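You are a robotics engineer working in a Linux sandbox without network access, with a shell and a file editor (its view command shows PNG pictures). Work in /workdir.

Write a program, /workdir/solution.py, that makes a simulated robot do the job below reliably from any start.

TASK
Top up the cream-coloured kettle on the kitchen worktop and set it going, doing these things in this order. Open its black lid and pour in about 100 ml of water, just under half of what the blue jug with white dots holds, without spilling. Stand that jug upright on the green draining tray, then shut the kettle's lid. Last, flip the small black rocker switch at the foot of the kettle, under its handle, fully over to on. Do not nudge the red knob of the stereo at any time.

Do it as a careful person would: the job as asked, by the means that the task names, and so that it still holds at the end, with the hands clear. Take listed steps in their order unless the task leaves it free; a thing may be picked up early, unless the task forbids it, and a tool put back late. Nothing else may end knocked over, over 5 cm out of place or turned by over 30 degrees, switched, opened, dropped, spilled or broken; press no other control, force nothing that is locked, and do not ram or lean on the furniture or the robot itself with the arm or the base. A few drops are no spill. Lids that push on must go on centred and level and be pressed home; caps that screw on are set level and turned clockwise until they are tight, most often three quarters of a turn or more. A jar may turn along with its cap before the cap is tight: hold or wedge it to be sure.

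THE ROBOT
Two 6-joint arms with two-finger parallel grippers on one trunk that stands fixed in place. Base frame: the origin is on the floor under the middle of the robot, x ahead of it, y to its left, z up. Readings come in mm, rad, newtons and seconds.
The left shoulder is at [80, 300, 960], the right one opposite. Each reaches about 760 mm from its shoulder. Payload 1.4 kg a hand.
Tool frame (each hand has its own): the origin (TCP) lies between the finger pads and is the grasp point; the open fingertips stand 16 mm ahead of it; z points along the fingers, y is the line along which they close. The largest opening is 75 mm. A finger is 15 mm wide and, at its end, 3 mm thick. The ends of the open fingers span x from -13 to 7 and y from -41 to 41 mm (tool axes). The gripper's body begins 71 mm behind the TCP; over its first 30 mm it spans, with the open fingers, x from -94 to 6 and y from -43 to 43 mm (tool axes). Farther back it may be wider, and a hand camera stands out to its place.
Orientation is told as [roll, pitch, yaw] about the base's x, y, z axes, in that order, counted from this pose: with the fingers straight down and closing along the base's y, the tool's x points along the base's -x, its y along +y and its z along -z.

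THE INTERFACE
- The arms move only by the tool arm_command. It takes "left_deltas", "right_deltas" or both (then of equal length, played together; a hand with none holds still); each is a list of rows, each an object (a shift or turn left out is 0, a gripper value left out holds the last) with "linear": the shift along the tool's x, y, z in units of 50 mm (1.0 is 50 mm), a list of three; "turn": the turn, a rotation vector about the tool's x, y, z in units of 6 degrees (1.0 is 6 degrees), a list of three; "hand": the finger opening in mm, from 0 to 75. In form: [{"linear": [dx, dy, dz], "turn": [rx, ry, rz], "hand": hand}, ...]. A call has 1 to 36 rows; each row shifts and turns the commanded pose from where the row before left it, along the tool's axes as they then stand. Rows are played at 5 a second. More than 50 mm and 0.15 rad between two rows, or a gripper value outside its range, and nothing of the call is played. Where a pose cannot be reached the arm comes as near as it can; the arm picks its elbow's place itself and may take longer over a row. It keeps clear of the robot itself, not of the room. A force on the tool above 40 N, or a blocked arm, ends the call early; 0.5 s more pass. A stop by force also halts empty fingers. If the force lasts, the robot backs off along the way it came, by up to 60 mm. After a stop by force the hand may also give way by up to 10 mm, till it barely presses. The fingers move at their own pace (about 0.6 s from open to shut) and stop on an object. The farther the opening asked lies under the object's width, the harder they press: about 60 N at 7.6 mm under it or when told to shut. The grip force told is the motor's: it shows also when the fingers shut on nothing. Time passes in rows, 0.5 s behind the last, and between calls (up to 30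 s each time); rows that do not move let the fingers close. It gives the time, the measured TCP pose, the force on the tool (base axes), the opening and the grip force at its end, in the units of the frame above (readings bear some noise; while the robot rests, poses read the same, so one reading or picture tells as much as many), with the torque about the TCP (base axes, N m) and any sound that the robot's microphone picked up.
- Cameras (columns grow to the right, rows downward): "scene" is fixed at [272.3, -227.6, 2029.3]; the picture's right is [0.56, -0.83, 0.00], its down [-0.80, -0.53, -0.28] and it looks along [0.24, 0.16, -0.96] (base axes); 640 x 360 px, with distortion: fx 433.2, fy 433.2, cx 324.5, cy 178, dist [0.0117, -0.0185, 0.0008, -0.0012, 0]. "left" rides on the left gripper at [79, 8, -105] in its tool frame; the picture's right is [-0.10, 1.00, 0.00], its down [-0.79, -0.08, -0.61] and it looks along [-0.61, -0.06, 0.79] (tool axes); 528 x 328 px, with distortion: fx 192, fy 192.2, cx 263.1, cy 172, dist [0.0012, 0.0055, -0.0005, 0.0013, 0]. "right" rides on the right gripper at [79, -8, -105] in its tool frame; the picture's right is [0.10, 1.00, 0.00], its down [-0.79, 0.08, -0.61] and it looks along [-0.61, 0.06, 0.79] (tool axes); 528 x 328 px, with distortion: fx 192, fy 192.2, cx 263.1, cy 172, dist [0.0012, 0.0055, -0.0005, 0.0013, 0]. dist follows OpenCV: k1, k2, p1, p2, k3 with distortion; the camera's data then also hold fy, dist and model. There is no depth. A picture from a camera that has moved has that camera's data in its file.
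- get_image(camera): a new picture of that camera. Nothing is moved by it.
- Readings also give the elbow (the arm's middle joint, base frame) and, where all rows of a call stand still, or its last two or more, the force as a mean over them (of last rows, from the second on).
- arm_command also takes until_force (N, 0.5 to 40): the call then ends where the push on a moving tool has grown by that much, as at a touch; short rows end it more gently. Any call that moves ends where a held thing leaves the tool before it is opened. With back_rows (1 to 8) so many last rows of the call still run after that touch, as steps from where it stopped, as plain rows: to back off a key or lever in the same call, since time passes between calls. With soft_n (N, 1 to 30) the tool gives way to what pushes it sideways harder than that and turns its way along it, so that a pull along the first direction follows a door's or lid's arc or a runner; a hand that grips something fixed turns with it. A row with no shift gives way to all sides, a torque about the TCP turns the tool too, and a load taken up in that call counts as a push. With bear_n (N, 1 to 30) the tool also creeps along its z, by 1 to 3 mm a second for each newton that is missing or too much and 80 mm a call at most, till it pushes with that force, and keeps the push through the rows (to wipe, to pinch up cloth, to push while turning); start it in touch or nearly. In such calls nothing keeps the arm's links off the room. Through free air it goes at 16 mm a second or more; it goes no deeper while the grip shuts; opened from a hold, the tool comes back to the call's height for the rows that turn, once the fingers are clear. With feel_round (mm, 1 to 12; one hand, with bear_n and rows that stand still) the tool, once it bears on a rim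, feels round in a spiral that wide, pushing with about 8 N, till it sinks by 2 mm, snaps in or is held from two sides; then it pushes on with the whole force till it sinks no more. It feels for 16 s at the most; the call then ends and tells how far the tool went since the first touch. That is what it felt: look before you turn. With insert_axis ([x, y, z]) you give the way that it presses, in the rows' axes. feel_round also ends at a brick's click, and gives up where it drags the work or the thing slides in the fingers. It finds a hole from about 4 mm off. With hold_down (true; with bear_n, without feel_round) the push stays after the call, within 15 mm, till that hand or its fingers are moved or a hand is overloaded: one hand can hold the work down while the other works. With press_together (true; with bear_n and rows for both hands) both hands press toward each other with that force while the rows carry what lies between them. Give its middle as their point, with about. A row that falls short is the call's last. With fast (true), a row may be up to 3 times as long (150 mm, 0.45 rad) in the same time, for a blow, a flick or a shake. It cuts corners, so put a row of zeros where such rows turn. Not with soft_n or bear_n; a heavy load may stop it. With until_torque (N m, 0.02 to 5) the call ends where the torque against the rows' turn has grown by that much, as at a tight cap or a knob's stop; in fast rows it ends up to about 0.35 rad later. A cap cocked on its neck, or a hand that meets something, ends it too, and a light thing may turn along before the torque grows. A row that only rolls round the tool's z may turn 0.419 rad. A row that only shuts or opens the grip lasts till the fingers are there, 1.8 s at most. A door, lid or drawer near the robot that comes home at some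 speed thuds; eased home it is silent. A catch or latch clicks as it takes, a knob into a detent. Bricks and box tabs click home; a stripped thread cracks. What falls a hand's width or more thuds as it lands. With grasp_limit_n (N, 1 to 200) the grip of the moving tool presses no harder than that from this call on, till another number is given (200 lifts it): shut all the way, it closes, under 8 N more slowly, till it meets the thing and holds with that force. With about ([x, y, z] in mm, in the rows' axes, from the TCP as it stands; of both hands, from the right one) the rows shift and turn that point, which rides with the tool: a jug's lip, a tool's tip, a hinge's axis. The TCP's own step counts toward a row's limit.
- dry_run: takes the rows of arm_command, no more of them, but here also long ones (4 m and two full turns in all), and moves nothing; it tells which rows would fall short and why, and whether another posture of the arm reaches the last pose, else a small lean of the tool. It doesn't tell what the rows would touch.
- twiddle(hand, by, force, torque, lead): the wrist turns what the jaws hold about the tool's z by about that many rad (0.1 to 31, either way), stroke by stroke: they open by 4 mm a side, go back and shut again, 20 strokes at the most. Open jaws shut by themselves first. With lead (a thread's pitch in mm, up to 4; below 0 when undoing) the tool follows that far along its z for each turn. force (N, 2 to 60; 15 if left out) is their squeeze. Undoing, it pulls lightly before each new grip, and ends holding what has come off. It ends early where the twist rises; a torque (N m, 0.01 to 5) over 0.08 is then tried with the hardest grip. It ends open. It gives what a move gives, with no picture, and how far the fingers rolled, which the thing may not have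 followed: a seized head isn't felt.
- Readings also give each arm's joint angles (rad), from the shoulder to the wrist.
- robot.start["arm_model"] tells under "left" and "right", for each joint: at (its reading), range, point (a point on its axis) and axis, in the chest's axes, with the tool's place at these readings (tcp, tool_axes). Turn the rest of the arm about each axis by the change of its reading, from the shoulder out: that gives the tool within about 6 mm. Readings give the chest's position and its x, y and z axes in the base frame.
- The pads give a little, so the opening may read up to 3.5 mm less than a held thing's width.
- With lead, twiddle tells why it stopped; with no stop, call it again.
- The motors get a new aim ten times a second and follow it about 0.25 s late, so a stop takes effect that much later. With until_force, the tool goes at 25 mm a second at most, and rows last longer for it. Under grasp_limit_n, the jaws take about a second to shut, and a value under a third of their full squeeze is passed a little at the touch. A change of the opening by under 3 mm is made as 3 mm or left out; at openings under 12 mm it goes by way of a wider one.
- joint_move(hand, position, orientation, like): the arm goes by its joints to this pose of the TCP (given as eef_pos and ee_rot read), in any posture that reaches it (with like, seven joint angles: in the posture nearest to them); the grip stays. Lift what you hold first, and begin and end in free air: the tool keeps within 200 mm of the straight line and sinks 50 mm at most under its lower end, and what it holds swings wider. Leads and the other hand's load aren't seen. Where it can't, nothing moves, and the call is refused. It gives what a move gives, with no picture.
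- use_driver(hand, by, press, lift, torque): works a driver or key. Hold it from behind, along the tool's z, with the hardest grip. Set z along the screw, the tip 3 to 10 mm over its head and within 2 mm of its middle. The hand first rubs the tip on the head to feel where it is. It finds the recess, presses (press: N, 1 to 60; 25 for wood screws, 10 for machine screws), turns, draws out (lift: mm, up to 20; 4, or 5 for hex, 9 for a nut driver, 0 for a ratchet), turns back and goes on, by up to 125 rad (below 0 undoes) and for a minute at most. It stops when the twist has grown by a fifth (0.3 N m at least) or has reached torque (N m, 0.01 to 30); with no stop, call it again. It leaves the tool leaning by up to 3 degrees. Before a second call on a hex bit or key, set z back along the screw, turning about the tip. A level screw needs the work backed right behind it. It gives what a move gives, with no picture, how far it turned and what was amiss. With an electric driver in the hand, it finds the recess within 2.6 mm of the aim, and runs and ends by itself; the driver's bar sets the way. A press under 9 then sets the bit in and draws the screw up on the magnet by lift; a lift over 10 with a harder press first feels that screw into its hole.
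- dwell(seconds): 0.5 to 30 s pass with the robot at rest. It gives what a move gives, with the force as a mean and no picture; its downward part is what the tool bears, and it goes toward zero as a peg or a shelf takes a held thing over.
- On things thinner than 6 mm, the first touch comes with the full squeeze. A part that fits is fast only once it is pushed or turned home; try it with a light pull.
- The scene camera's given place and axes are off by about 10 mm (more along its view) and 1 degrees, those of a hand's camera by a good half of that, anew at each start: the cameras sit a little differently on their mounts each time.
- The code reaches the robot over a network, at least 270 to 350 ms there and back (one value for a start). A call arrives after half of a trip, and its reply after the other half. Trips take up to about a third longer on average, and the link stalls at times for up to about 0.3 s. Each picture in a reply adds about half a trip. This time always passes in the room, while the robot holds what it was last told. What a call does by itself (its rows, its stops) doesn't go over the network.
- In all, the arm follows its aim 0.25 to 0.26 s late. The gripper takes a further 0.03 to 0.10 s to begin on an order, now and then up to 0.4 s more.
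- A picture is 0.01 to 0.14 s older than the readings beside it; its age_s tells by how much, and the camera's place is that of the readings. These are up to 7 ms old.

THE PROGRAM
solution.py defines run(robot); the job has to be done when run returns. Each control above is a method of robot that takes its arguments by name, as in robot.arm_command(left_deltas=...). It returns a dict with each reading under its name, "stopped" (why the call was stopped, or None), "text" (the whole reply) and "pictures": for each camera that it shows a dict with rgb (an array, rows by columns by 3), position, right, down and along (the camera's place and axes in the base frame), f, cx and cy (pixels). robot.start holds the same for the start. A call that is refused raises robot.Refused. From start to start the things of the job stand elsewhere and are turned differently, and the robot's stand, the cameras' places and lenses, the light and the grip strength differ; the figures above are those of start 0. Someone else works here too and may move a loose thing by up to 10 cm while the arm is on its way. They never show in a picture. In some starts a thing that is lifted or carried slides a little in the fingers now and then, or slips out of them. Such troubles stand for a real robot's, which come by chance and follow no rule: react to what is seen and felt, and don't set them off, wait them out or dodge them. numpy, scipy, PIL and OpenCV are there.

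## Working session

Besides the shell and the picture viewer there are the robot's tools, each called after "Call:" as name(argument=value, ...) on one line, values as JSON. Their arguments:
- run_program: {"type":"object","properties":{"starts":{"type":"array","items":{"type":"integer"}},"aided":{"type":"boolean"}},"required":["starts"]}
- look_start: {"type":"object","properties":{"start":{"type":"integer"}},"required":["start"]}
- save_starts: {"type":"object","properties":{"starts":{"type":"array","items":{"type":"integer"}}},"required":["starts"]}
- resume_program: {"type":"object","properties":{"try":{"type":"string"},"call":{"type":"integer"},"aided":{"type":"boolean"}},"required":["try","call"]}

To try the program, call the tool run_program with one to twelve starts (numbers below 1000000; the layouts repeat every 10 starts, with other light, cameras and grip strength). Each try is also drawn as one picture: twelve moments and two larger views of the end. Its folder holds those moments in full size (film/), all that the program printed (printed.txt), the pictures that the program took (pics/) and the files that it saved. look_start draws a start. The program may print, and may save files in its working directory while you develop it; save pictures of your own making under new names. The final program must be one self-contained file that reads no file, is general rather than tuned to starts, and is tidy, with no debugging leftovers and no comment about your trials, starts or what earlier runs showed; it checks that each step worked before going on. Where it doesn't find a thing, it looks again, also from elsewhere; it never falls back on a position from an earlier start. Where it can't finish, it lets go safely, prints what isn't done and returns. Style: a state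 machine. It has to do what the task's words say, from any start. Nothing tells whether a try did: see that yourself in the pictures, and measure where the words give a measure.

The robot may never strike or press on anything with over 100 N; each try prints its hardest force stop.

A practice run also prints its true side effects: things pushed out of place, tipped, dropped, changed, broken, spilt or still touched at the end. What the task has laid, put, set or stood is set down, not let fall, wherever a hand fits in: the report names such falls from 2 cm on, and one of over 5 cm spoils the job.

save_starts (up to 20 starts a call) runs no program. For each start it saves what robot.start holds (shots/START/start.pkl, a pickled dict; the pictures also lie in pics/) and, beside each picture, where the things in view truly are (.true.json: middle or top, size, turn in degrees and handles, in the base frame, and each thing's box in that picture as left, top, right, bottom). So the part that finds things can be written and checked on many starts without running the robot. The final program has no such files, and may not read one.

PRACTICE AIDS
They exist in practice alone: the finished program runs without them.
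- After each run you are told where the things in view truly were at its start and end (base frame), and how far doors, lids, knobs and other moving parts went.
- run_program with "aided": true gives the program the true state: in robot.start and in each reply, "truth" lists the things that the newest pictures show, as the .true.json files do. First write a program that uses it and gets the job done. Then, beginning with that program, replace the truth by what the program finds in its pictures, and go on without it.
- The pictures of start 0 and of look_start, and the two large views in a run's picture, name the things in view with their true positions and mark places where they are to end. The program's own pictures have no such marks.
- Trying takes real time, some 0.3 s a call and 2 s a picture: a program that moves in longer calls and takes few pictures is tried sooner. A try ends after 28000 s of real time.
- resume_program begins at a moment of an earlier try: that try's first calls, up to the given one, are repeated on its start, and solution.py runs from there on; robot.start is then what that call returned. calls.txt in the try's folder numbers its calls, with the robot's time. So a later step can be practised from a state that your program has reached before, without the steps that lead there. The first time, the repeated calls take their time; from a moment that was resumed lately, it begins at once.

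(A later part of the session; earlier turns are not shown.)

Call:
run_program(starts=[61,66,67,68,70,71,72,73,74,75,76,79], aided=false)

```text
start 61: the program ran to its end; ended at 462 s after 207 calls; force stops 0; side effects: none; picture: runs/033_start61/film.png
truly, at the start (base frame, mm): kettle lid middle [611.0, 217.0, 1045.0], turned to -0.0 degrees (shut 0.0, open 82.0); coffee bean jug middle [676.0, 40.0, 875.0], turned 180.0 degrees; kettle middle [610.0, 189.0, 944.0], turned -90.0 degrees; draining tray middle [705.0, -217.0, 842.0], turned 106.0 degrees; kettle switch middle [513.0, 165.0, 868.0], turned to -0.0 degrees (shut 0.0, open 14.0); stereo power knob middle [727.0, 355.0, 1020.0], turned to 0.0 degrees (shut 0.0, open 70.0); kettle base middle [610.0, 220.0, 841.0], turned -90.0 degrees; honey jar middle [560.0, 480.0, 883.0], turned -120.0 degrees; honey jar lid middle [560.0, 480.0, 936.0], turned -120.0 degrees; far kitchen drawer middle [657.0, -260.0, 725.0], slid to 0.0 (shut 0.0, open 343.0); low crate middle [585.0, 570.0, 915.0], turned -90.0 degrees; near cassette flap middle [731.0, 325.0, 911.0], turned to -0.0 degrees (shut 0.0, open 38.0); middle kitchen drawer middle [657.0, 160.0, 725.0], slid to 0.0 (shut 0.0, open 343.0); far cassette flap middle [731.0, 195.0, 911.0], turned to -0.0 degrees (shut 0.0, open 38.0); stereo volume knob middle [727.0, 260.0, 1020.0], turned to 0.0 degrees (shut 0.0, open 240.0); stereo tuning knob middle [727.0, 165.0, 1020.0], turned to 0.0 degrees (shut 0.0, open 270.0)
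truly, at the end (base frame, mm): kettle lid middle [611.0, 217.0, 1045.0], turned to -0.0 degrees (shut 0.0, open 82.0); coffee bean jug middle [684.0, -221.0, 879.0], turned 179.0 degrees; kettle middle [611.0, 189.0, 944.0], turned -90.0 degrees; draining tray middle [705.0, -217.0, 842.0], turned 106.0 degrees; kettle switch middle [515.0, 165.0, 859.0], turned to 14.0 degrees (shut 0.0, open 14.0); stereo power knob middle [727.0, 355.0, 1020.0], turned to 0.0 degrees (shut 0.0, open 70.0); honey jar lid middle [560.0, 480.0, 936.0], turned -120.0 degrees; honey jar middle [560.0, 480.0, 883.0], turned -120.0 degrees; kettle base middle [610.0, 220.0, 841.0], turned -90.0 degrees; low crate middle [585.0, 570.0, 915.0], turned -90.0 degrees; stereo volume knob middle [727.0, 260.0, 1020.0], turned to 0.0 degrees (shut 0.0, open 240.0); cream tub cap middle [610.0, 640.0, 957.0], turned -140.0 degrees; near cassette flap middle [731.0, 325.0, 911.0], turned to -0.0 degrees (shut 0.0, open 38.0); stereo tuning knob middle [727.0, 165.0, 1020.0], turned to 0.0 degrees (shut 0.0, open 270.0)
truly, parts that move: kettle lid turns from 0 (shut) to 82 (open) degrees: -0 at the start, -0 to 82 on the way, -0 at the end; kettle switch turns from 0 (shut) to 14 (open) degrees: -0 at the start, -0 to 14 on the way, 14 at the end; stereo power knob turns from 0 (shut) to 70 (open) degrees: 0 at the start, 0 to 0 on the way, 0 at the end; far kitchen drawer slides from 0 (shut) to 343 (open) mm: 0 at the start, 0 to 0 on the way, 0 at the end; near cassette flap turns from 0 (shut) to 38 (open) degrees: -0 at the start, -0 to -0 on the way, -0 at the end; middle kitchen drawer slides from 0 (shut) to 343 (open) mm: 0 at the start, 0 to 0 on the way, 0 at the end; far cassette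 flap turns from 0 (shut) to 38 (open) degrees: -0 at the start, -0 to -0 on the way, -0 at the end; stereo volume knob turns from 0 (shut) to 240 (open) degrees: 0 at the start, 0 to 0 on the way, 0 at the end
In free_handle: the jug's handle is not free.
Done, with about 99 ml poured.

start 66: the program ran to its end; ended at 391 s after 178 calls; force stops 0; side effects: none; picture: runs/033_start66/film.png
truly, at the start (base frame, mm): kettle lid middle [611.0, 117.0, 1045.0], turned to -0.0 degrees (shut 0.0, open 82.0); coffee bean jug middle [716.0, -99.0, 875.0], turned -150.0 degrees; kettle middle [610.0, 89.0, 944.0], turned -90.0 degrees; draining tray middle [708.0, -321.0, 842.0], turned 93.0 degrees; kettle switch middle [513.0, 65.0, 868.0], turned to -0.0 degrees (shut 0.0, open 14.0); stereo power knob middle [727.0, 255.0, 1020.0], turned to 0.0 degrees (shut 0.0, open 70.0); honey jar middle [560.0, 380.0, 883.0], turned -120.0 degrees; honey jar lid middle [560.0, 380.0, 936.0], turned -120.0 degrees; far kitchen drawer middle [657.0, -360.0, 725.0], slid to 0.0 (shut 0.0, open 343.0); low crate middle [585.0, 470.0, 915.0], turned -90.0 degrees; kettle base middle [610.0, 120.0, 841.0], turned -90.0 degrees; cream tub middle [610.0, 540.0, 897.0], turned -140.0 degrees; cream tub cap middle [610.0, 540.0, 957.0], turned -140.0 degrees; near kitchen drawer middle [657.0, 480.0, 725.0], slid to 0.0 (shut 0.0, open 343.0); near cassette flap middle [731.0, 225.0, 911.0], turned to -0.0 degrees (shut 0.0, open 38.0)
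truly, at the end (base frame, mm): kettle lid middle [616.0, 117.0, 1045.0], turned to -0.0 degrees (shut 0.0, open 82.0); coffee bean jug middle [683.0, -332.0, 879.0], turned 180.0 degrees; kettle middle [614.0, 89.0, 944.0], turned -93.0 degrees; draining tray middle [708.0, -321.0, 842.0], turned 93.0 degrees; kettle switch middle [517.0, 70.0, 859.0], turned to 14.0 degrees (shut 0.0, open 14.0); stereo power knob middle [727.0, 255.0, 1020.0], turned to 0.0 degrees (shut 0.0, open 70.0); honey jar lid middle [560.0, 380.0, 936.0], turned -120.0 degrees; honey jar middle [560.0, 380.0, 883.0], turned -120.0 degrees; low crate middle [585.0, 470.0, 915.0], turned -90.0 degrees; cream tub cap middle [610.0, 540.0, 957.0], turned -140.0 degrees; cream tub middle [610.0, 540.0, 897.0], turned -140.0 degrees; kettle base middle [610.0, 120.0, 841.0], turned -90.0 degrees; stereo volume knob middle [727.0, 160.0, 1020.0], turned to 0.0 degrees (shut 0.0, open 240.0); near cassette flap middle [731.0, 225.0, 911.0], turned to -0.0 degrees (shut 0.0, open 38.0)
truly, parts that move: kettle lid turns from 0 (shut) to 82 (open) degrees: -0 at the start, -0 to 82 on the way, -0 at the end; kettle switch turns from 0 (shut) to 14 (open) degrees: -0 at the start, -0 to 14 on the way, 14 at the end; stereo power knob turns from 0 (shut) to 70 (open) degrees: 0 at the start, 0 to 0 on the way, 0 at the end; far kitchen drawer slides from 0 (shut) to 343 (open) mm: 0 at the start, 0 to 0 on the way, 0 at the end; near kitchen drawer slides from 0 (shut) to 343 (open) mm: 0 at the start, 0 to 0 on the way, 0 at the end; near cassette flap turns from 0 (shut) to 38 (open) degrees: -0 at the start, -0 to -0 on the way, -0 at the end; stereo volume knob turns from 0 (shut) to 240 (open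) degrees: 0 at the start, 0 to 0 on the way, 0 at the end; stereo tuning knob turns from 0 (shut) to 270 (open) degrees: 0 at the start, 0 to 0 on the way, 0 at the end
Done, with about 94 ml poured.

start 67: the program ran to its end; ended at 400 s after 184 calls; force stops 0; side effects: none; picture: runs/033_start67/film.png
truly, at the start (base frame, mm): kettle lid middle [661.0, 117.0, 1045.0], turned to -0.0 degrees (shut 0.0, open 82.0); coffee bean jug middle [726.0, -60.0, 875.0], turned 180.0 degrees; kettle middle [660.0, 89.0, 944.0], turned -90.0 degrees; draining tray middle [694.0, -266.0, 842.0], turned -83.0 degrees; kettle switch middle [563.0, 65.0, 868.0], turned to -0.0 degrees (shut 0.0, open 14.0); stereo power knob middle [777.0, 255.0, 1020.0], turned to 0.0 degrees (shut 0.0, open 70.0); honey jar middle [610.0, 380.0, 883.0], turned -120.0 degrees; honey jar lid middle [610.0, 380.0, 936.0], turned -120.0 degrees; low crate middle [635.0, 470.0, 915.0], turned -90.0 degrees; kettle base middle [660.0, 120.0, 841.0], turned -90.0 degrees; far kitchen drawer middle [707.0, -360.0, 725.0], slid to 0.0 (shut 0.0, open 343.0); cream tub middle [660.0, 540.0, 897.0], turned -140.0 degrees; cream tub cap middle [660.0, 540.0, 957.0], turned -140.0 degrees; near cassette flap middle [781.0, 225.0, 911.0], turned to -0.0 degrees (shut 0.0, open 38.0); near kitchen drawer middle [707.0, 480.0, 725.0], slid to 0.0 (shut 0.0, open 343.0); middle kitchen drawer middle [707.0, 60.0, 725.0], slid to 0.0 (shut 0.0, open 343.0)
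truly, at the end (base frame, mm): kettle lid middle [662.0, 116.0, 1045.0], turned to -0.0 degrees (shut 0.0, open 82.0); coffee bean jug middle [688.0, -269.0, 879.0], turned 179.0 degrees; kettle middle [661.0, 88.0, 944.0], turned -90.0 degrees; draining tray middle [694.0, -266.0, 842.0], turned -82.0 degrees; kettle switch middle [566.0, 64.0, 859.0], turned to 14.0 degrees (shut 0.0, open 14.0); stereo power knob middle [777.0, 255.0, 1020.0], turned to 0.0 degrees (shut 0.0, open 70.0); honey jar lid middle [610.0, 380.0, 936.0], turned -120.0 degrees; honey jar middle [610.0, 380.0, 883.0], turned -120.0 degrees; low crate middle [635.0, 470.0, 915.0], turned -90.0 degrees; cream tub cap middle [660.0, 540.0, 957.0], turned -140.0 degrees; cream tub middle [660.0, 540.0, 897.0], turned -140.0 degrees; kettle base middle [660.0, 120.0, 841.0], turned -90.0 degrees
truly, parts that move: kettle lid turns from 0 (shut) to 82 (open) degrees: -0 at the start, -0 to 82 on the way, -0 at the end; kettle switch turns from 0 (shut) to 14 (open) degrees: -0 at the start, -0 to 14 on the way, 14 at the end; stereo power knob turns from 0 (shut) to 70 (open) degrees: 0 at the start, 0 to 0 on the way, 0 at the end; far kitchen drawer slides from 0 (shut) to 343 (open) mm: 0 at the start, 0 to 0 on the way, 0 at the end; near cassette flap turns from 0 (shut) to 38 (open) degrees: -0 at the start, -0 to -0 on the way, -0 at the end; near kitchen drawer slides from 0 (shut) to 343 (open) mm: 0 at the start, 0 to 0 on the way, 0 at the end; middle kitchen drawer slides from 0 (shut) to 343 (open) mm: 0 at the start, 0 to 0 on the way, 0 at the end; stereo volume knob turns from 0 (shut) to 240 (open) degrees: 0 at the start, 0 to 0 on the way, 0 at the end
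Done, with about 99 ml poured.

start 68: the program ran to its end; ended at 393 s after 194 calls; force stops 0; side effects: bean jug tipped; spilled 165 ml or g; bean jug was dropped, not set down; something was spilt; picture: runs/033_start68/film.png
truly, at the start (base frame, mm): kettle lid middle [611.0, 217.0, 1045.0], turned to -0.0 degrees (shut 0.0, open 82.0); coffee bean jug middle [676.0, 40.0, 875.0], turned 180.0 degrees; kettle middle [610.0, 189.0, 944.0], turned -90.0 degrees; draining tray middle [656.0, -185.0, 842.0], turned -97.0 degrees; kettle switch middle [513.0, 165.0, 868.0], turned to -0.0 degrees (shut 0.0, open 14.0); stereo power knob middle [727.0, 355.0, 1020.0], turned to 0.0 degrees (shut 0.0, open 70.0); kettle base middle [610.0, 220.0, 841.0], turned -90.0 degrees; honey jar middle [560.0, 480.0, 883.0], turned -120.0 degrees; honey jar lid middle [560.0, 480.0, 936.0], turned -120.0 degrees; far kitchen drawer middle [657.0, -260.0, 725.0], slid to 0.0 (shut 0.0, open 343.0); low crate middle [585.0, 570.0, 915.0], turned -90.0 degrees; near cassette flap middle [731.0, 325.0, 911.0], turned to -0.0 degrees (shut 0.0, open 38.0); middle kitchen drawer middle [657.0, 160.0, 725.0], slid to 0.0 (shut 0.0, open 343.0); far cassette flap middle [731.0, 195.0, 911.0], turned to -0.0 degrees (shut 0.0, open 38.0); stereo volume knob middle [727.0, 260.0, 1020.0], turned to 0.0 degrees (shut 0.0, open 240.0); stereo tuning knob middle [727.0, 165.0, 1020.0], turned to 0.0 degrees (shut 0.0, open 270.0)
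truly, at the end (base frame, mm): kettle lid middle [610.0, 167.0, 1102.0], turned to 82.0 degrees (shut 0.0, open 82.0); coffee bean jug middle [317.0, 272.0, 26.0], turned 147.0 degrees; kettle middle [610.0, 189.0, 944.0], turned -90.0 degrees; draining tray middle [656.0, -185.0, 842.0], turned -97.0 degrees; kettle switch middle [513.0, 165.0, 868.0], turned to 0.0 degrees (shut 0.0, open 14.0); stereo power knob middle [727.0, 355.0, 1020.0], turned to 0.0 degrees (shut 0.0, open 70.0); honey jar lid middle [560.0, 480.0, 936.0], turned -120.0 degrees; honey jar middle [560.0, 480.0, 883.0], turned -120.0 degrees; kettle base middle [610.0, 220.0, 841.0], turned -90.0 degrees; low crate middle [585.0, 570.0, 915.0], turned -90.0 degrees; stereo volume knob middle [727.0, 260.0, 1020.0], turned to 0.0 degrees (shut 0.0, open 240.0); cream tub cap middle [610.0, 640.0, 957.0], turned -140.0 degrees; near cassette flap middle [731.0, 325.0, 911.0], turned to -0.0 degrees (shut 0.0, open 38.0); stereo tuning knob middle [727.0, 165.0, 1020.0], turned to 0.0 degrees (shut 0.0, open 270.0)
truly, parts that move: kettle lid turns from 0 (shut) to 82 (open) degrees: -0 at the start, -0 to 82 on the way, 82 at the end; kettle switch turns from 0 (shut) to 14 (open) degrees: -0 at the start, -0 to -0 on the way, 0 at the end; stereo power knob turns from 0 (shut) to 70 (open) degrees: 0 at the start, 0 to 0 on the way, 0 at the end; far kitchen drawer slides from 0 (shut) to 343 (open) mm: 0 at the start, 0 to 0 on the way, 0 at the end; near cassette flap turns from 0 (shut) to 38 (open) degrees: -0 at the start, -0 to -0 on the way, -0 at the end; middle kitchen drawer slides from 0 (shut) to 343 (open) mm: 0 at the start, 0 to 0 on the way, 0 at the end; far cassette flap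 turns from 0 (shut) to 38 (open) degrees: -0 at the start, -0 to -0 on the way, -0 at the end; stereo volume knob turns from 0 (shut) to 240 (open) degrees: 0 at the start, 0 to 0 on the way, 0 at the end
In free_handle: the jug's handle is not free.
In pour: the left arm was stopped: stopped in row 7 (left hand): the held thing left the tool; the commanded p
While clearing out: the jug has left the fingers.
In find_jug: the jug or the tray is not seen.
In find_jug: the jug or the tray is not seen.
In find_jug: the jug or the tray is not seen.
In find_jug: the jug or the tray is not seen.
In find_jug: the jug or the tray is not seen.
Not done: pour in the water; stand the jug on the tray; shut the lid; switch the kettle on.

start 70: the program ran to its end; ended at 401 s after 178 calls; force stops 0; side effects: none; picture: runs/033_start70/film.png
truly, at the start (base frame, mm): kettle lid middle [611.0, 117.0, 1045.0], turned to -0.0 degrees (shut 0.0, open 82.0); coffee bean jug middle [676.0, -60.0, 875.0], turned 180.0 degrees; kettle middle [610.0, 89.0, 944.0], turned -90.0 degrees; draining tray middle [685.0, -338.0, 842.0], turned -58.0 degrees; kettle switch middle [513.0, 65.0, 868.0], turned to -0.0 degrees (shut 0.0, open 14.0); stereo power knob middle [727.0, 255.0, 1020.0], turned to 0.0 degrees (shut 0.0, open 70.0); honey jar middle [560.0, 380.0, 883.0], turned -120.0 degrees; honey jar lid middle [560.0, 380.0, 936.0], turned -120.0 degrees; far kitchen drawer middle [657.0, -360.0, 725.0], slid to 0.0 (shut 0.0, open 343.0); low crate middle [585.0, 470.0, 915.0], turned -90.0 degrees; kettle base middle [610.0, 120.0, 841.0], turned -90.0 degrees; cream tub middle [610.0, 540.0, 897.0], turned -140.0 degrees; near kitchen drawer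 middle [657.0, 480.0, 725.0], slid to 0.0 (shut 0.0, open 343.0); near cassette flap middle [731.0, 225.0, 911.0], turned to -0.0 degrees (shut 0.0, open 38.0)
truly, at the end (base frame, mm): kettle lid middle [613.0, 117.0, 1045.0], turned to -0.0 degrees (shut 0.0, open 82.0); coffee bean jug middle [673.0, -348.0, 879.0], turned -180.0 degrees; kettle middle [612.0, 89.0, 944.0], turned -92.0 degrees; draining tray middle [685.0, -338.0, 842.0], turned -58.0 degrees; kettle switch middle [516.0, 68.0, 859.0], turned to 14.0 degrees (shut 0.0, open 14.0); stereo power knob middle [727.0, 255.0, 1020.0], turned to 0.0 degrees (shut 0.0, open 70.0); honey jar lid middle [560.0, 380.0, 936.0], turned -120.0 degrees; honey jar middle [560.0, 380.0, 883.0], turned -120.0 degrees; low crate middle [585.0, 470.0, 915.0], turned -90.0 degrees; cream tub cap middle [610.0, 540.0, 957.0], turned -140.0 degrees; cream tub middle [610.0, 540.0, 897.0], turned -140.0 degrees; kettle base middle [610.0, 120.0, 841.0], turned -90.0 degrees; stereo volume knob middle [727.0, 160.0, 1020.0], turned to 0.0 degrees (shut 0.0, open 240.0); near cassette flap middle [731.0, 225.0, 911.0], turned to -0.0 degrees (shut 0.0, open 38.0)
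truly, parts that move: kettle lid turns from 0 (shut) to 82 (open) degrees: -0 at the start, -0 to 82 on the way, -0 at the end; kettle switch turns from 0 (shut) to 14 (open) degrees: -0 at the start, -0 to 14 on the way, 14 at the end; stereo power knob turns from 0 (shut) to 70 (open) degrees: 0 at the start, 0 to 0 on the way, 0 at the end; far kitchen drawer slides from 0 (shut) to 343 (open) mm: 0 at the start, 0 to 0 on the way, 0 at the end; near kitchen drawer slides from 0 (shut) to 343 (open) mm: 0 at the start, 0 to 0 on the way, 0 at the end; near cassette flap turns from 0 (shut) to 38 (open) degrees: -0 at the start, -0 to -0 on the way, -0 at the end; stereo volume knob turns from 0 (shut) to 240 (open) degrees: 0 at the start, 0 to 0 on the way, 0 at the end; stereo tuning knob turns from 0 (shut) to 270 (open) degrees: 0 at the start, 0 to 0 on the way, 0 at the end
Done, with about 91 ml poured.

start 71: the program ran to its end; ended at 397 s after 179 calls; force stops 0; side effects: none; picture: runs/033_start71/film.png
truly, at the start (base frame, mm): kettle lid middle [611.0, 217.0, 1045.0], turned to -0.0 degrees (shut 0.0, open 82.0); coffee bean jug middle [676.0, 40.0, 875.0], turned 180.0 degrees; kettle middle [610.0, 189.0, 944.0], turned -90.0 degrees; draining tray middle [705.0, -217.0, 842.0], turned 106.0 degrees; kettle switch middle [513.0, 165.0, 868.0], turned to -0.0 degrees (shut 0.0, open 14.0); stereo power knob middle [727.0, 355.0, 1020.0], turned to 0.0 degrees (shut 0.0, open 70.0); kettle base middle [610.0, 220.0, 841.0], turned -90.0 degrees; honey jar middle [560.0, 480.0, 883.0], turned -120.0 degrees; honey jar lid middle [560.0, 480.0, 936.0], turned -120.0 degrees; far kitchen drawer middle [657.0,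 -260.0, 725.0], slid to 0.0 (shut 0.0, open 343.0); low crate middle [585.0, 570.0, 915.0], turned -90.0 degrees; middle kitchen drawer middle [657.0, 160.0, 725.0], slid to 0.0 (shut 0.0, open 343.0); near cassette flap middle [731.0, 325.0, 911.0], turned to -0.0 degrees (shut 0.0, open 38.0); far cassette flap middle [731.0, 195.0, 911.0], turned to -0.0 degrees (shut 0.0, open 38.0); stereo volume knob middle [727.0, 260.0, 1020.0], turned to 0.0 degrees (shut 0.0, open 240.0); stereo tuning knob middle [727.0, 165.0, 1020.0], turned to 0.0 degrees (shut 0.0, open 270.0)
truly, at the end (base frame, mm): kettle lid middle [612.0, 216.0, 1045.0], turned to -0.0 degrees (shut 0.0, open 82.0); coffee bean jug middle [690.0, -220.0, 879.0], turned 179.0 degrees; kettle middle [611.0, 188.0, 944.0], turned -90.0 degrees; draining tray middle [705.0, -217.0, 842.0], turned 106.0 degrees; kettle switch middle [516.0, 165.0, 859.0], turned to 14.0 degrees (shut 0.0, open 14.0); stereo power knob middle [727.0, 355.0, 1020.0], turned to 0.0 degrees (shut 0.0, open 70.0); honey jar lid middle [560.0, 480.0, 936.0], turned -120.0 degrees; honey jar middle [560.0, 480.0, 883.0], turned -120.0 degrees; kettle base middle [610.0, 220.0, 841.0], turned -90.0 degrees; low crate middle [585.0, 570.0, 915.0], turned -90.0 degrees; stereo volume knob middle [727.0, 260.0, 1020.0], turned to 0.0 degrees (shut 0.0, open 240.0); cream tub cap middle [610.0, 640.0, 957.0], turned -140.0 degrees; near cassette flap middle [731.0, 325.0, 911.0], turned to -0.0 degrees (shut 0.0, open 38.0); stereo tuning knob middle [727.0, 165.0, 1020.0], turned to 0.0 degrees (shut 0.0, open 270.0); cream tub middle [610.0, 640.0, 897.0], turned -140.0 degrees
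truly, parts that move: kettle lid turns from 0 (shut) to 82 (open) degrees: -0 at the start, -0 to 82 on the way, -0 at the end; kettle switch turns from 0 (shut) to 14 (open) degrees: -0 at the start, -0 to 14 on the way, 14 at the end; stereo power knob turns from 0 (shut) to 70 (open) degrees: 0 at the start, 0 to 0 on the way, 0 at the end; far kitchen drawer slides from 0 (shut) to 343 (open) mm: 0 at the start, 0 to 0 on the way, 0 at the end; middle kitchen drawer slides from 0 (shut) to 343 (open) mm: 0 at the start, 0 to 0 on the way, 0 at the end; near cassette flap turns from 0 (shut) to 38 (open) degrees: -0 at the start, -0 to -0 on the way, -0 at the end; far cassette flap turns from 0 (shut) to 38 (open) degrees: -0 at the start, -0 to -0 on the way, -0 at the end; stereo volume knob turns from 0 (shut) to 240 (open) degrees: 0 at the start, 0 to 0 on the way, 0 at the end
Done, with about 94 ml poured.

start 72: the program ran to its end; ended at 389 s after 175 calls; force stops 0; side effects: none; picture: runs/033_start72/film.png
truly, at the start (base frame, mm): kettle lid middle [611.0, 217.0, 1045.0], turned to -0.0 degrees (shut 0.0, open 82.0); coffee bean jug middle [676.0, 40.0, 875.0], turned 180.0 degrees; kettle middle [610.0, 189.0, 944.0], turned -90.0 degrees; draining tray middle [622.0, -278.0, 842.0], turned -22.0 degrees; kettle switch middle [513.0, 165.0, 868.0], turned to -0.0 degrees (shut 0.0, open 14.0); stereo power knob middle [727.0, 355.0, 1020.0], turned to 0.0 degrees (shut 0.0, open 70.0); kettle base middle [610.0, 220.0, 841.0], turned -90.0 degrees; honey jar middle [560.0, 480.0, 883.0], turned -120.0 degrees; honey jar lid middle [560.0, 480.0, 936.0], turned -120.0 degrees; far kitchen drawer middle [657.0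, -260.0, 725.0], slid to 0.0 (shut 0.0, open 343.0); low crate middle [585.0, 570.0, 915.0], turned -90.0 degrees; middle kitchen drawer middle [657.0, 160.0, 725.0], slid to 0.0 (shut 0.0, open 343.0); near cassette flap middle [731.0, 325.0, 911.0], turned to -0.0 degrees (shut 0.0, open 38.0); far cassette flap middle [731.0, 195.0, 911.0], turned to -0.0 degrees (shut 0.0, open 38.0); stereo volume knob middle [727.0, 260.0, 1020.0], turned to 0.0 degrees (shut 0.0, open 240.0); stereo tuning knob middle [727.0, 165.0, 1020.0], turned to 0.0 degrees (shut 0.0, open 270.0)
truly, at the end (base frame, mm): kettle lid middle [613.0, 216.0, 1045.0], turned to -0.0 degrees (shut 0.0, open 82.0); coffee bean jug middle [610.0, -281.0, 879.0], turned -180.0 degrees; kettle middle [612.0, 188.0, 944.0], turned -90.0 degrees; draining tray middle [622.0, -278.0, 842.0], turned -22.0 degrees; kettle switch middle [516.0, 164.0, 859.0], turned to 14.0 degrees (shut 0.0, open 14.0); stereo power knob middle [727.0, 355.0, 1020.0], turned to 0.0 degrees (shut 0.0, open 70.0); honey jar lid middle [560.0, 480.0, 936.0], turned -120.0 degrees; honey jar middle [560.0, 480.0, 883.0], turned -120.0 degrees; kettle base middle [610.0, 220.0, 841.0], turned -90.0 degrees; low crate middle [585.0, 570.0, 915.0], turned -90.0 degrees; stereo volume knob middle [727.0, 260.0, 1020.0], turned to 0.0 degrees (shut 0.0, open 240.0); cream tub cap middle [610.0, 640.0, 957.0], turned -140.0 degrees; near cassette flap middle [731.0, 325.0, 911.0], turned to -0.0 degrees (shut 0.0, open 38.0); stereo tuning knob middle [727.0, 165.0, 1020.0], turned to 0.0 degrees (shut 0.0, open 270.0); cream tub middle [610.0, 640.0, 897.0], turned -140.0 degrees
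truly, parts that move: kettle lid turns from 0 (shut) to 82 (open) degrees: -0 at the start, -0 to 82 on the way, -0 at the end; kettle switch turns from 0 (shut) to 14 (open) degrees: -0 at the start, -0 to 14 on the way, 14 at the end; stereo power knob turns from 0 (shut) to 70 (open) degrees: 0 at the start, 0 to 0 on the way, 0 at the end; far kitchen drawer slides from 0 (shut) to 343 (open) mm: 0 at the start, 0 to 0 on the way, 0 at the end; middle kitchen drawer slides from 0 (shut) to 343 (open) mm: 0 at the start, 0 to 0 on the way, 0 at the end; near cassette flap turns from 0 (shut) to 38 (open) degrees: -0 at the start, -0 to -0 on the way, -0 at the end; far cassette flap turns from 0 (shut) to 38 (open) degrees: -0 at the start, -0 to -0 on the way, -0 at the end; stereo volume knob turns from 0 (shut) to 240 (open) degrees: 0 at the start, 0 to 0 on the way, 0 at the end
Done, with about 96 ml poured.

start 73: the program ran to its end; ended at 396 s after 182 calls; force stops 0; side effects: none; picture: runs/033_start73/film.png
truly, at the start (base frame, mm): kettle lid middle [611.0, 67.0, 1045.0], turned to -0.0 degrees (shut 0.0, open 82.0); coffee bean jug middle [676.0, -110.0, 875.0], turned 180.0 degrees; kettle middle [610.0, 39.0, 944.0], turned -90.0 degrees; draining tray middle [633.0, -375.0, 842.0], turned -93.0 degrees; kettle switch middle [513.0, 15.0, 868.0], turned to -0.0 degrees (shut 0.0, open 14.0); stereo power knob middle [727.0, 205.0, 1020.0], turned to 0.0 degrees (shut 0.0, open 70.0); honey jar middle [560.0, 330.0, 883.0], turned -120.0 degrees; honey jar lid middle [560.0, 330.0, 936.0], turned -120.0 degrees; low crate middle [585.0, 420.0, 915.0], turned -90.0 degrees; far kitchen drawer middle [657.0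, -410.0, 725.0], slid to 0.0 (shut 0.0, open 343.0); cream tub middle [610.0, 490.0, 897.0], turned -140.0 degrees; kettle base middle [610.0, 70.0, 841.0], turned -90.0 degrees; near kitchen drawer middle [657.0, 430.0, 725.0], slid to 0.0 (shut 0.0, open 343.0); middle kitchen drawer middle [657.0, 10.0, 725.0], slid to 0.0 (shut 0.0, open 343.0); near cassette flap middle [731.0, 175.0, 911.0], turned to -0.0 degrees (shut 0.0, open 38.0)
truly, at the end (base frame, mm): kettle lid middle [611.0, 66.0, 1045.0], turned to -0.0 degrees (shut 0.0, open 82.0); coffee bean jug middle [620.0, -379.0, 879.0], turned 180.0 degrees; kettle middle [610.0, 38.0, 944.0], turned -90.0 degrees; draining tray middle [633.0, -375.0, 842.0], turned -93.0 degrees; kettle switch middle [515.0, 15.0, 859.0], turned to 14.0 degrees (shut 0.0, open 14.0); stereo power knob middle [727.0, 205.0, 1020.0], turned to 0.0 degrees (shut 0.0, open 70.0); honey jar lid middle [560.0, 330.0, 936.0], turned -120.0 degrees; honey jar middle [560.0, 330.0, 883.0], turned -120.0 degrees; low crate middle [585.0, 420.0, 915.0], turned -90.0 degrees; cream tub cap middle [610.0, 490.0, 957.0], turned -140.0 degrees; cream tub middle [610.0, 490.0, 897.0], turned -140.0 degrees; kettle base middle [610.0, 70.0, 841.0], turned -90.0 degrees
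truly, parts that move: kettle lid turns from 0 (shut) to 82 (open) degrees: -0 at the start, -0 to 82 on the way, -0 at the end; kettle switch turns from 0 (shut) to 14 (open) degrees: -0 at the start, -0 to 14 on the way, 14 at the end; stereo power knob turns from 0 (shut) to 70 (open) degrees: 0 at the start, 0 to 0 on the way, 0 at the end; far kitchen drawer slides from 0 (shut) to 343 (open) mm: 0 at the start, 0 to 0 on the way, 0 at the end; near kitchen drawer slides from 0 (shut) to 343 (open) mm: 0 at the start, 0 to 0 on the way, 0 at the end; middle kitchen drawer slides from 0 (shut) to 343 (open) mm: 0 at the start, 0 to 0 on the way, 0 at the end; near cassette flap turns from 0 (shut) to 38 (open) degrees: -0 at the start, -0 to -0 on the way, -0 at the end; stereo volume knob turns from 0 (shut) to 240 (open) degrees: 0 at the start, 0 to 0 on the way, 0 at the end
Done, with about 98 ml poured.

start 74: the program ran to its end; ended at 441 s after 197 calls; force stops 0; side effects: none; picture: runs/033_start74/film.png
truly, at the start (base frame, mm): kettle lid middle [611.0, 167.0, 1045.0], turned to -0.0 degrees (shut 0.0, open 82.0); coffee bean jug middle [676.0, -10.0, 875.0], turned 180.0 degrees; kettle middle [610.0, 139.0, 944.0], turned -90.0 degrees; draining tray middle [641.0, -310.0, 842.0], turned 142.0 degrees; kettle switch middle [513.0, 115.0, 868.0], turned to -0.0 degrees (shut 0.0, open 14.0); stereo power knob middle [727.0, 305.0, 1020.0], turned to 0.0 degrees (shut 0.0, open 70.0); honey jar middle [560.0, 430.0, 883.0], turned -120.0 degrees; honey jar lid middle [560.0, 430.0, 936.0], turned -120.0 degrees; far kitchen drawer middle [657.0, -310.0, 725.0], slid to 0.0 (shut 0.0, open 343.0); kettle base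 middle [610.0, 170.0, 841.0], turned -90.0 degrees; low crate middle [585.0, 520.0, 915.0], turned -90.0 degrees; cream tub middle [610.0, 590.0, 897.0], turned -140.0 degrees; cream tub cap middle [610.0, 590.0, 957.0], turned -140.0 degrees; near cassette flap middle [731.0, 275.0, 911.0], turned to -0.0 degrees (shut 0.0, open 38.0); middle kitchen drawer middle [657.0, 110.0, 725.0], slid to 0.0 (shut 0.0, open 343.0); near kitchen drawer middle [657.0, 530.0, 725.0], slid to 0.0 (shut 0.0, open 343.0)
truly, at the end (base frame, mm): kettle lid middle [612.0, 167.0, 1045.0], turned to -0.0 degrees (shut 0.0, open 82.0); coffee bean jug middle [630.0, -312.0, 879.0], turned -180.0 degrees; kettle middle [611.0, 139.0, 944.0], turned -90.0 degrees; draining tray middle [641.0, -310.0, 842.0], turned 142.0 degrees; kettle switch middle [515.0, 116.0, 859.0], turned to 14.0 degrees (shut 0.0, open 14.0); stereo power knob middle [727.0, 305.0, 1020.0], turned to 0.0 degrees (shut 0.0, open 70.0); honey jar lid middle [560.0, 430.0, 936.0], turned -120.0 degrees; honey jar middle [560.0, 430.0, 883.0], turned -120.0 degrees; low crate middle [585.0, 520.0, 915.0], turned -90.0 degrees; cream tub cap middle [610.0, 590.0, 957.0], turned -140.0 degrees; kettle base middle [610.0, 170.0, 841.0], turned -90.0 degrees; cream tub middle [610.0, 590.0, 897.0], turned -140.0 degrees; stereo volume knob middle [727.0, 210.0, 1020.0], turned to 0.0 degrees (shut 0.0, open 240.0); near cassette flap middle [731.0, 275.0, 911.0], turned to -0.0 degrees (shut 0.0, open 38.0)
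truly, parts that move: kettle lid turns from 0 (shut) to 82 (open) degrees: -0 at the start, -0 to 82 on the way, -0 at the end; kettle switch turns from 0 (shut) to 14 (open) degrees: -0 at the start, -0 to 14 on the way, 14 at the end; stereo power knob turns from 0 (shut) to 70 (open) degrees: 0 at the start, 0 to 0 on the way, 0 at the end; far kitchen drawer slides from 0 (shut) to 343 (open) mm: 0 at the start, 0 to 0 on the way, 0 at the end; near cassette flap turns from 0 (shut) to 38 (open) degrees: -0 at the start, -0 to -0 on the way, -0 at the end; middle kitchen drawer slides from 0 (shut) to 343 (open) mm: 0 at the start, 0 to 0 on the way, 0 at the end; near kitchen drawer slides from 0 (shut) to 343 (open) mm: 0 at the start, 0 to 0 on the way, 0 at the end; stereo volume knob turns from 0 (shut) to 240 (open) degrees: 0 at the start, 0 to 0 on the way, 0 at the end
In free_handle: the jug's handle is not free.
Done, with about 98 ml poured.

start 75: the program ran to its end; ended at 518 s after 235 calls; force stops 0; side effects: none; picture: runs/033_start75/film.png
truly, at the start (base frame, mm): kettle lid middle [611.0, 167.0, 1045.0], turned to -0.0 degrees (shut 0.0, open 82.0); coffee bean jug middle [676.0, -10.0, 875.0], turned 180.0 degrees; kettle middle [610.0, 139.0, 944.0], turned -90.0 degrees; draining tray middle [694.0, -218.0, 842.0], turned 86.0 degrees; kettle switch middle [513.0, 115.0, 868.0], turned to -0.0 degrees (shut 0.0, open 14.0); stereo power knob middle [727.0, 305.0, 1020.0], turned to 0.0 degrees (shut 0.0, open 70.0); honey jar middle [560.0, 430.0, 883.0], turned -120.0 degrees; honey jar lid middle [560.0, 430.0, 936.0], turned -120.0 degrees; far kitchen drawer middle [657.0, -310.0, 725.0], slid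 to 0.0 (shut 0.0, open 343.0); kettle base middle [610.0, 170.0, 841.0], turned -90.0 degrees; low crate middle [585.0, 520.0, 915.0], turned -90.0 degrees; cream tub middle [610.0, 590.0, 897.0], turned -140.0 degrees; cream tub cap middle [610.0, 590.0, 957.0], turned -140.0 degrees; near cassette flap middle [731.0, 275.0, 911.0], turned to -0.0 degrees (shut 0.0, open 38.0); middle kitchen drawer middle [657.0, 110.0, 725.0], slid to 0.0 (shut 0.0, open 343.0); near kitchen drawer middle [657.0, 530.0, 725.0], slid to 0.0 (shut 0.0, open 343.0)
truly, at the end (base frame, mm): kettle lid middle [613.0, 167.0, 1045.0], turned to -0.0 degrees (shut 0.0, open 82.0); coffee bean jug middle [670.0, -222.0, 879.0], turned 179.0 degrees; kettle middle [612.0, 139.0, 944.0], turned -91.0 degrees; draining tray middle [694.0, -218.0, 842.0], turned 86.0 degrees; kettle switch middle [516.0, 117.0, 859.0], turned to 14.0 degrees (shut 0.0, open 14.0); stereo power knob middle [727.0, 305.0, 1020.0], turned to 0.0 degrees (shut 0.0, open 70.0); honey jar lid middle [560.0, 430.0, 936.0], turned -120.0 degrees; honey jar middle [560.0, 430.0, 883.0], turned -120.0 degrees; low crate middle [585.0, 520.0, 915.0], turned -90.0 degrees; cream tub cap middle [610.0, 590.0, 957.0], turned -140.0 degrees; kettle base middle [610.0, 170.0, 841.0], turned -90.0 degrees; cream tub middle [610.0, 590.0, 897.0], turned -140.0 degrees; stereo volume knob middle [727.0, 210.0, 1020.0], turned to 0.0 degrees (shut 0.0, open 240.0); near cassette flap middle [731.0, 275.0, 911.0], turned to -0.0 degrees (shut 0.0, open 38.0)
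truly, parts that move: kettle lid turns from 0 (shut) to 82 (open) degrees: -0 at the start, -0 to 82 on the way, -0 at the end; kettle switch turns from 0 (shut) to 14 (open) degrees: -0 at the start, -0 to 14 on the way, 14 at the end; stereo power knob turns from 0 (shut) to 70 (open) degrees: 0 at the start, 0 to 0 on the way, 0 at the end; far kitchen drawer slides from 0 (shut) to 343 (open) mm: 0 at the start, 0 to 0 on the way, 0 at the end; near cassette flap turns from 0 (shut) to 38 (open) degrees: -0 at the start, -0 to -0 on the way, -0 at the end; middle kitchen drawer slides from 0 (shut) to 343 (open) mm: 0 at the start, 0 to 0 on the way, 0 at the end; near kitchen drawer slides from 0 (shut) to 343 (open) mm: 0 at the start, 0 to 0 on the way, 0 at the end; stereo volume knob turns from 0 (shut) to 240 (open) degrees: 0 at the start, 0 to 0 on the way, 0 at the end
In fetch_jug: the right arm was stopped: stopped in row 12 (right hand): the held thing left the tool; the com
While clearing out: the jug has left the fingers.
In stand_jug: the jug is not where it was.
Done, with about 94 ml poured.

start 76: the program ran to its end; ended at 401 s after 178 calls; force stops 0; side effects: none; picture: runs/033_start76/film.png
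truly, at the start (base frame, mm): kettle lid middle [611.0, 117.0, 1045.0], turned to -0.0 degrees (shut 0.0, open 82.0); coffee bean jug middle [716.0, -99.0, 875.0], turned -150.0 degrees; kettle middle [610.0, 89.0, 944.0], turned -90.0 degrees; draining tray middle [708.0, -321.0, 842.0], turned 93.0 degrees; kettle switch middle [513.0, 65.0, 868.0], turned to -0.0 degrees (shut 0.0, open 14.0); stereo power knob middle [727.0, 255.0, 1020.0], turned to 0.0 degrees (shut 0.0, open 70.0); honey jar middle [560.0, 380.0, 883.0], turned -120.0 degrees; honey jar lid middle [560.0, 380.0, 936.0], turned -120.0 degrees; far kitchen drawer middle [657.0, -360.0, 725.0], slid to 0.0 (shut 0.0, open 343.0); low crate middle [585.0, 470.0, 915.0], turned -90.0 degrees; kettle base middle [610.0, 120.0, 841.0], turned -90.0 degrees; cream tub middle [610.0, 540.0, 897.0], turned -140.0 degrees; cream tub cap middle [610.0, 540.0, 957.0], turned -140.0 degrees; near cassette flap middle [731.0, 225.0, 911.0], turned to -0.0 degrees (shut 0.0, open 38.0); near kitchen drawer middle [657.0, 480.0, 725.0], slid to 0.0 (shut 0.0, open 343.0)
truly, at the end (base frame, mm): kettle lid middle [615.0, 118.0, 1045.0], turned to -0.0 degrees (shut 0.0, open 82.0); coffee bean jug middle [687.0, -324.0, 879.0], turned 180.0 degrees; kettle middle [614.0, 90.0, 944.0], turned -92.0 degrees; draining tray middle [708.0, -321.0, 842.0], turned 93.0 degrees; kettle switch middle [517.0, 70.0, 859.0], turned to 14.0 degrees (shut 0.0, open 14.0); stereo power knob middle [727.0, 255.0, 1020.0], turned to 0.0 degrees (shut 0.0, open 70.0); honey jar lid middle [560.0, 380.0, 936.0], turned -120.0 degrees; honey jar middle [560.0, 380.0, 883.0], turned -120.0 degrees; low crate middle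 [585.0, 470.0, 915.0], turned -90.0 degrees; cream tub cap middle [610.0, 540.0, 957.0], turned -140.0 degrees; cream tub middle [610.0, 540.0, 897.0], turned -140.0 degrees; kettle base middle [610.0, 120.0, 841.0], turned -90.0 degrees; stereo volume knob middle [727.0, 160.0, 1020.0], turned to 0.0 degrees (shut 0.0, open 240.0); near cassette flap middle [731.0, 225.0, 911.0], turned to -0.0 degrees (shut 0.0, open 38.0)
truly, parts that move: kettle lid turns from 0 (shut) to 82 (open) degrees: -0 at the start, -0 to 82 on the way, -0 at the end; kettle switch turns from 0 (shut) to 14 (open) degrees: -0 at the start, -0 to 14 on the way, 14 at the end; stereo power knob turns from 0 (shut) to 70 (open) degrees: 0 at the start, 0 to 0 on the way, 0 at the end; far kitchen drawer slides from 0 (shut) to 343 (open) mm: 0 at the start, 0 to 0 on the way, 0 at the end; near cassette flap turns from 0 (shut) to 38 (open) degrees: -0 at the start, -0 to -0 on the way, -0 at the end; near kitchen drawer slides from 0 (shut) to 343 (open) mm: 0 at the start, 0 to 0 on the way, 0 at the end; stereo volume knob turns from 0 (shut) to 240 (open) degrees: 0 at the start, 0 to 0 on the way, 0 at the end; stereo tuning knob turns from 0 (shut) to 270 (open) degrees: 0 at the start, 0 to 0 on the way, 0 at the end
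Done, with about 94 ml poured.

start 79: the program ran to its end; ended at 382 s after 177 calls; force stops 0; side effects: none; picture: runs/033_start79/film.png
truly, at the start (base frame, mm): kettle lid middle [611.0, 167.0, 1045.0], turned to -0.0 degrees (shut 0.0, open 82.0); coffee bean jug middle [676.0, -10.0, 875.0], turned 180.0 degrees; kettle middle [610.0, 139.0, 944.0], turned -90.0 degrees; draining tray middle [680.0, -297.0, 842.0], turned -37.0 degrees; kettle switch middle [513.0, 115.0, 868.0], turned to -0.0 degrees (shut 0.0, open 14.0); stereo power knob middle [727.0, 305.0, 1020.0], turned to 0.0 degrees (shut 0.0, open 70.0); honey jar middle [560.0, 430.0, 883.0], turned -120.0 degrees; honey jar lid middle [560.0, 430.0, 936.0], turned -120.0 degrees; far kitchen drawer middle [657.0, -310.0, 725.0], slid to 0.0 (shut 0.0, open 343.0); kettle base middle [610.0, 170.0, 841.0], turned -90.0 degrees; low crate middle [585.0, 520.0, 915.0], turned -90.0 degrees; cream tub middle [610.0, 590.0, 897.0], turned -140.0 degrees; cream tub cap middle [610.0, 590.0, 957.0], turned -140.0 degrees; near cassette flap middle [731.0, 275.0, 911.0], turned to -0.0 degrees (shut 0.0, open 38.0); middle kitchen drawer middle [657.0, 110.0, 725.0], slid to 0.0 (shut 0.0, open 343.0); near kitchen drawer middle [657.0, 530.0, 725.0], slid to 0.0 (shut 0.0, open 343.0)
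truly, at the end (base frame, mm): kettle lid middle [615.0, 167.0, 1045.0], turned to -0.0 degrees (shut 0.0, open 82.0); coffee bean jug middle [680.0, -285.0, 879.0], turned -179.0 degrees; kettle middle [613.0, 139.0, 944.0], turned -91.0 degrees; draining tray middle [680.0, -297.0, 842.0], turned -37.0 degrees; kettle switch middle [518.0, 117.0, 859.0], turned to 14.0 degrees (shut 0.0, open 14.0); stereo power knob middle [727.0, 305.0, 1020.0], turned to 0.0 degrees (shut 0.0, open 70.0); honey jar lid middle [560.0, 430.0, 936.0], turned -120.0 degrees; honey jar middle [560.0, 430.0, 883.0], turned -120.0 degrees; low crate middle [585.0, 520.0, 915.0], turned -90.0 degrees; cream tub cap middle [610.0, 590.0, 957.0], turned -140.0 degrees; kettle base middle [610.0, 170.0, 841.0], turned -90.0 degrees; cream tub middle [610.0, 590.0, 897.0], turned -140.0 degrees; stereo volume knob middle [727.0, 210.0, 1020.0], turned to 0.0 degrees (shut 0.0, open 240.0); near cassette flap middle [731.0, 275.0, 911.0], turned to -0.0 degrees (shut 0.0, open 38.0)
truly, parts that move: kettle lid turns from 0 (shut) to 82 (open) degrees: -0 at the start, -0 to 82 on the way, -0 at the end; kettle switch turns from 0 (shut) to 14 (open) degrees: -0 at the start, -0 to 14 on the way, 14 at the end; stereo power knob turns from 0 (shut) to 70 (open) degrees: 0 at the start, 0 to 0 on the way, 0 at the end; far kitchen drawer slides from 0 (shut) to 343 (open) mm: 0 at the start, 0 to 0 on the way, 0 at the end; near cassette flap turns from 0 (shut) to 38 (open) degrees: -0 at the start, -0 to -0 on the way, -0 at the end; middle kitchen drawer slides from 0 (shut) to 343 (open) mm: 0 at the start, 0 to 0 on the way, 0 at the end; near kitchen drawer slides from 0 (shut) to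 343 (open) mm: 0 at the start, 0 to 0 on the way, 0 at the end; stereo volume knob turns from 0 (shut) to 240 (open) degrees: 0 at the start, 0 to 0 on the way, 0 at the end
Done, with about 103 ml poured.
```

```bash
cd /workdir; awk '/== pour/{c++} c==1' runs/033_start68/log.txt | cut -c1-170 | sed -n '11,24p'; echo; grep -n -B7 -A1 "left the tool" runs/033_start75/log.txt | cut -c1-170 | head -12; echo; awk '/== stand_jug/{c++} c==1' runs/033_start75/log.txt | cut -c1-170 | sed -n '1,26p' | grep -v "find_kettle"; sed -n '108,114p' runs/033_start68/calls.txt
```

```text
    move l #106 [464.7  46.2 897.1] err [-0.2 -0.5 -0.2] [ 0.3 -0.  -0.1] trim [ 5.1 -0.8 -3. ] lag 6 F [-3.6, 2.0, 0.8]
    move l #107 [511.2  48.7 885.5] err [-1.6 -0.8  0.6] [-0.  -0.1  0.1] trim [ 4.  -0.6 -2.4] lag 6 F [-3.0, 2.2, 1.1]
   shut 9.9 50.8
    move l #109 [511.2  48.7 920.5] err [-0.8 -1.3 -8. ] [ 0.1  0.2 -0.6] trim [ 3.6 -0.6 -2.1] lag 37 F [0.0, 0.8, -5.8]
  look23 left #110 t=230.2 at [510.7  47.2 913.5] offs [-0.6 -2.5  3.2 -3.4 -2.  -0.5] open 9.9
   find_held_jug (P([559.2  49.3 861.7] yaw -177.7 tilt 3.7), 0.65) 
    move l #111 [508.5  48.7 924.1] err [ 3.1 -1.2  0.4] [-0.5 -0.3 -0.5] trim [ 3.6 -0.5 -2.1] lag 28 F [3.8, -2.2, -3.8]
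   TEXT 112 ['heard: thud, thud', 'stopped in row 7 (left hand): the held thing left the tool; the commanded pose is now the measured one']
   TROUBLE the left arm was stopped: stopped in row 7 (left hand): the held thing left the tool; the commanded pose is now the measured one
PRINT In pour: the left arm was stopped: stopped in row 7 (left hand): the held thing left the tool; the commanded pose is now the measured one.
PRINT While clearing out: the jug has left the fingers.
    move l #113 [ 320.  340. 1050.] err [-0.6  0.2 -1.3] [ 0.3 -0.1  0.3] trim [0. 0. 0.] lag 1 F [-4.3, -1.3, -6.0]
    move r #115 [ 330. -370. 1050.] err [-0.2 -0.2  0.2] [ 0.3 -0.5  0.1] trim [0. 0. 0.] lag 0 F [-2.4, -0.4, -3.7]
== find_kettle #115 t=242.3

60-    move r #45 [648.5 -20.  889.3] err [0.4 0.4 3.3] [ 0.  -0.3  0.2] trim [-0.7  0.5 -5.2] lag 9 F [-1.4, 0.2, 2.0]
61-    move r #46 [648.5 -20.  889.3] err [ 0.2 -0.   0.2] [-0.   0.2 -0.2] trim [-1.   0.1 -7.8] lag 8 F [-4.1, -1.6, 1.2]
62-   shut 10.2 54.6
63-    move r #48 [648.5 -20.  924.3] err [ -0.8   0.1 -13.5] [-0.3  0.9 -0.4] trim [-0.9  0.1 -6.9] lag 46 F [-0.5, -0.4, -4.9]
64-  look9 right #49 t=107.6 at [648.8 -21.  908.8] offs [ 0.4 -0.8  1.1 -1.1  0.4 -1.3] open 10.2
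65-   find_held_jug (P([690.3  -2.3 850.6] yaw -155.3 tilt 2.0), 0.84) 
66-    move r #50 [649.7 -19.2 933.8] err [ -0.5  -0.5 -16.4] [-0.3  1.2 -0.2] trim [-0.8  0.1 -6.5] lag 50 F [7.5, 2.7, -3.0]
67:   TEXT 51 ['stopped in row 12 (right hand): the held thing left the tool; the commanded pose is now the measured one']
68:   TROUBLE the right arm was stopped: stopped in row 12 (right hand): the held thing left the tool; the commanded pose is now the measured one
69:PRINT In fetch_jug: the right arm was stopped: stopped in row 12 (right hand): the held thing left the tool; the commanded pose is now the measured one.
70-    move l #52 [ 320.  340. 1050.] err [-0.3  0.2 -0.3] [0.  0.2 0. ] trim [0. 0. 0.] lag 0 F [0.4, 0.0, 0.4]

== stand_jug #156 t=353.8
    move r #157 [ 400. -217. 1110.] err [-0.9 -0.6  1.6] [ 0.  -0.6 -0. ] trim [0. 0. 0.] lag 2 F [-7.2, -1.0, -7.9]
  look33 right #158 t=356.8 at [ 399.1 -218.7 1110.8] offs [ 0.5 -1.7  2.1 -2.3  0.6 -1. ] open 20.4
    move r #159 [ 425.    -3.7 1002. ] err [ 0.8 -1.5  5.7] [ 0.5 -0.4 -0. ] trim [0. 0. 0.] lag 6 F [-1.0, -1.6, 1.0]
    move r #161 [447.7  -1.1 933. ] err [1.  0.9 7.5] [ 0.5 -0.8  0.6] trim [0. 0. 0.] lag 8 F [0.4, -0.4, 2.9]
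    move r #162 [447.7  -1.1 933. ] err [-0.4 -0.3 -1.9] [-0.1  0.1  0.1] trim [-0.8 -0.7 -6. ] lag 4 F [-3.1, -3.3, -0.3]
  look34 right #163 t=365.6 at [447.8  -2.  929.8] offs [ 0.5 -1.5  2.  -2.1  0.8 -1.1] open 38.4
   find_jug (P([585.   -2.2 832.2] yaw -173.1 tilt 0.0), 0.75) 
   TROUBLE the jug is not where it was
PRINT In stand_jug: the jug is not where it was.
    move l #164 [ 320.  340. 1050.] err [-0.5  0.4  1.3] [-0.   0.  -0.3] trim [0. 0. 0.] lag 1 F [0.1, -1.6, -1.0]
    move r #165 [ 330. -370. 1050.] err [-3.1  1.4 -1.1] [-0.4  0.2 -0.8] trim [0. 0. 0.] lag 4 F [-2.0, 1.6, -3.1]
    move l #166 [ 370.  170. 1070.] err [-0.9  2.9 -0.9] [-0.4  0.4 -0.4] trim [0. 0. 0.] lag 3 F [-1.9, 2.9, -4.4]
  look35 left #167 t=375.1 at [ 369.6  173.9 1069.4] offs [ 0.6  1.5 -1.4  1.5  1.6 -1.2] open 39.9
== open_lid #167 t=375.1
    move l #168 [ 428.6  184.5 1067.5] err [0.6 1.4 4.2] [-0.4 -0.5 -0.1] trim [0. 0. 0.] lag 5 F [2.6, -1.1, 3.4]
  look36 left #170 t=379.6 at [ 430.2  186.9 1070.7] offs [ 0.4  1.5 -1.4  1.6  1.3 -1.2] open 74.7
   find_angle (83.00, 0.81) 
    move l #171 [ 320.  340. 1050.] err [4.1 2.4 2. ] [-0.1 -0.3 -0.4] trim [0. 0. 0.] lag 5 F [5.2, -1.3, 3.7]
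== find_jug #171 t=383.2
    move r #172 [ 400. -180. 1060.] err [-4.1 -0.9 -3.2] [-0.3  0.7 -0.4] trim [0. 0. 0.] lag 5 F [1.4, -1.2, 1.0]
  look37 right #173 t=385.9 at [ 395.8 -181.1 1055.4] offs [ 0.4 -1.5  1.9 -2.   0.7 -1. ] open 38.4
108 226.8 s arm_command
109 230.2 s arm_command
110 230.5 s get_image
111 233.0 s arm_command
112 235.5 s arm_command
113 239.5 s arm_command
114 240.9 s arm_command
```

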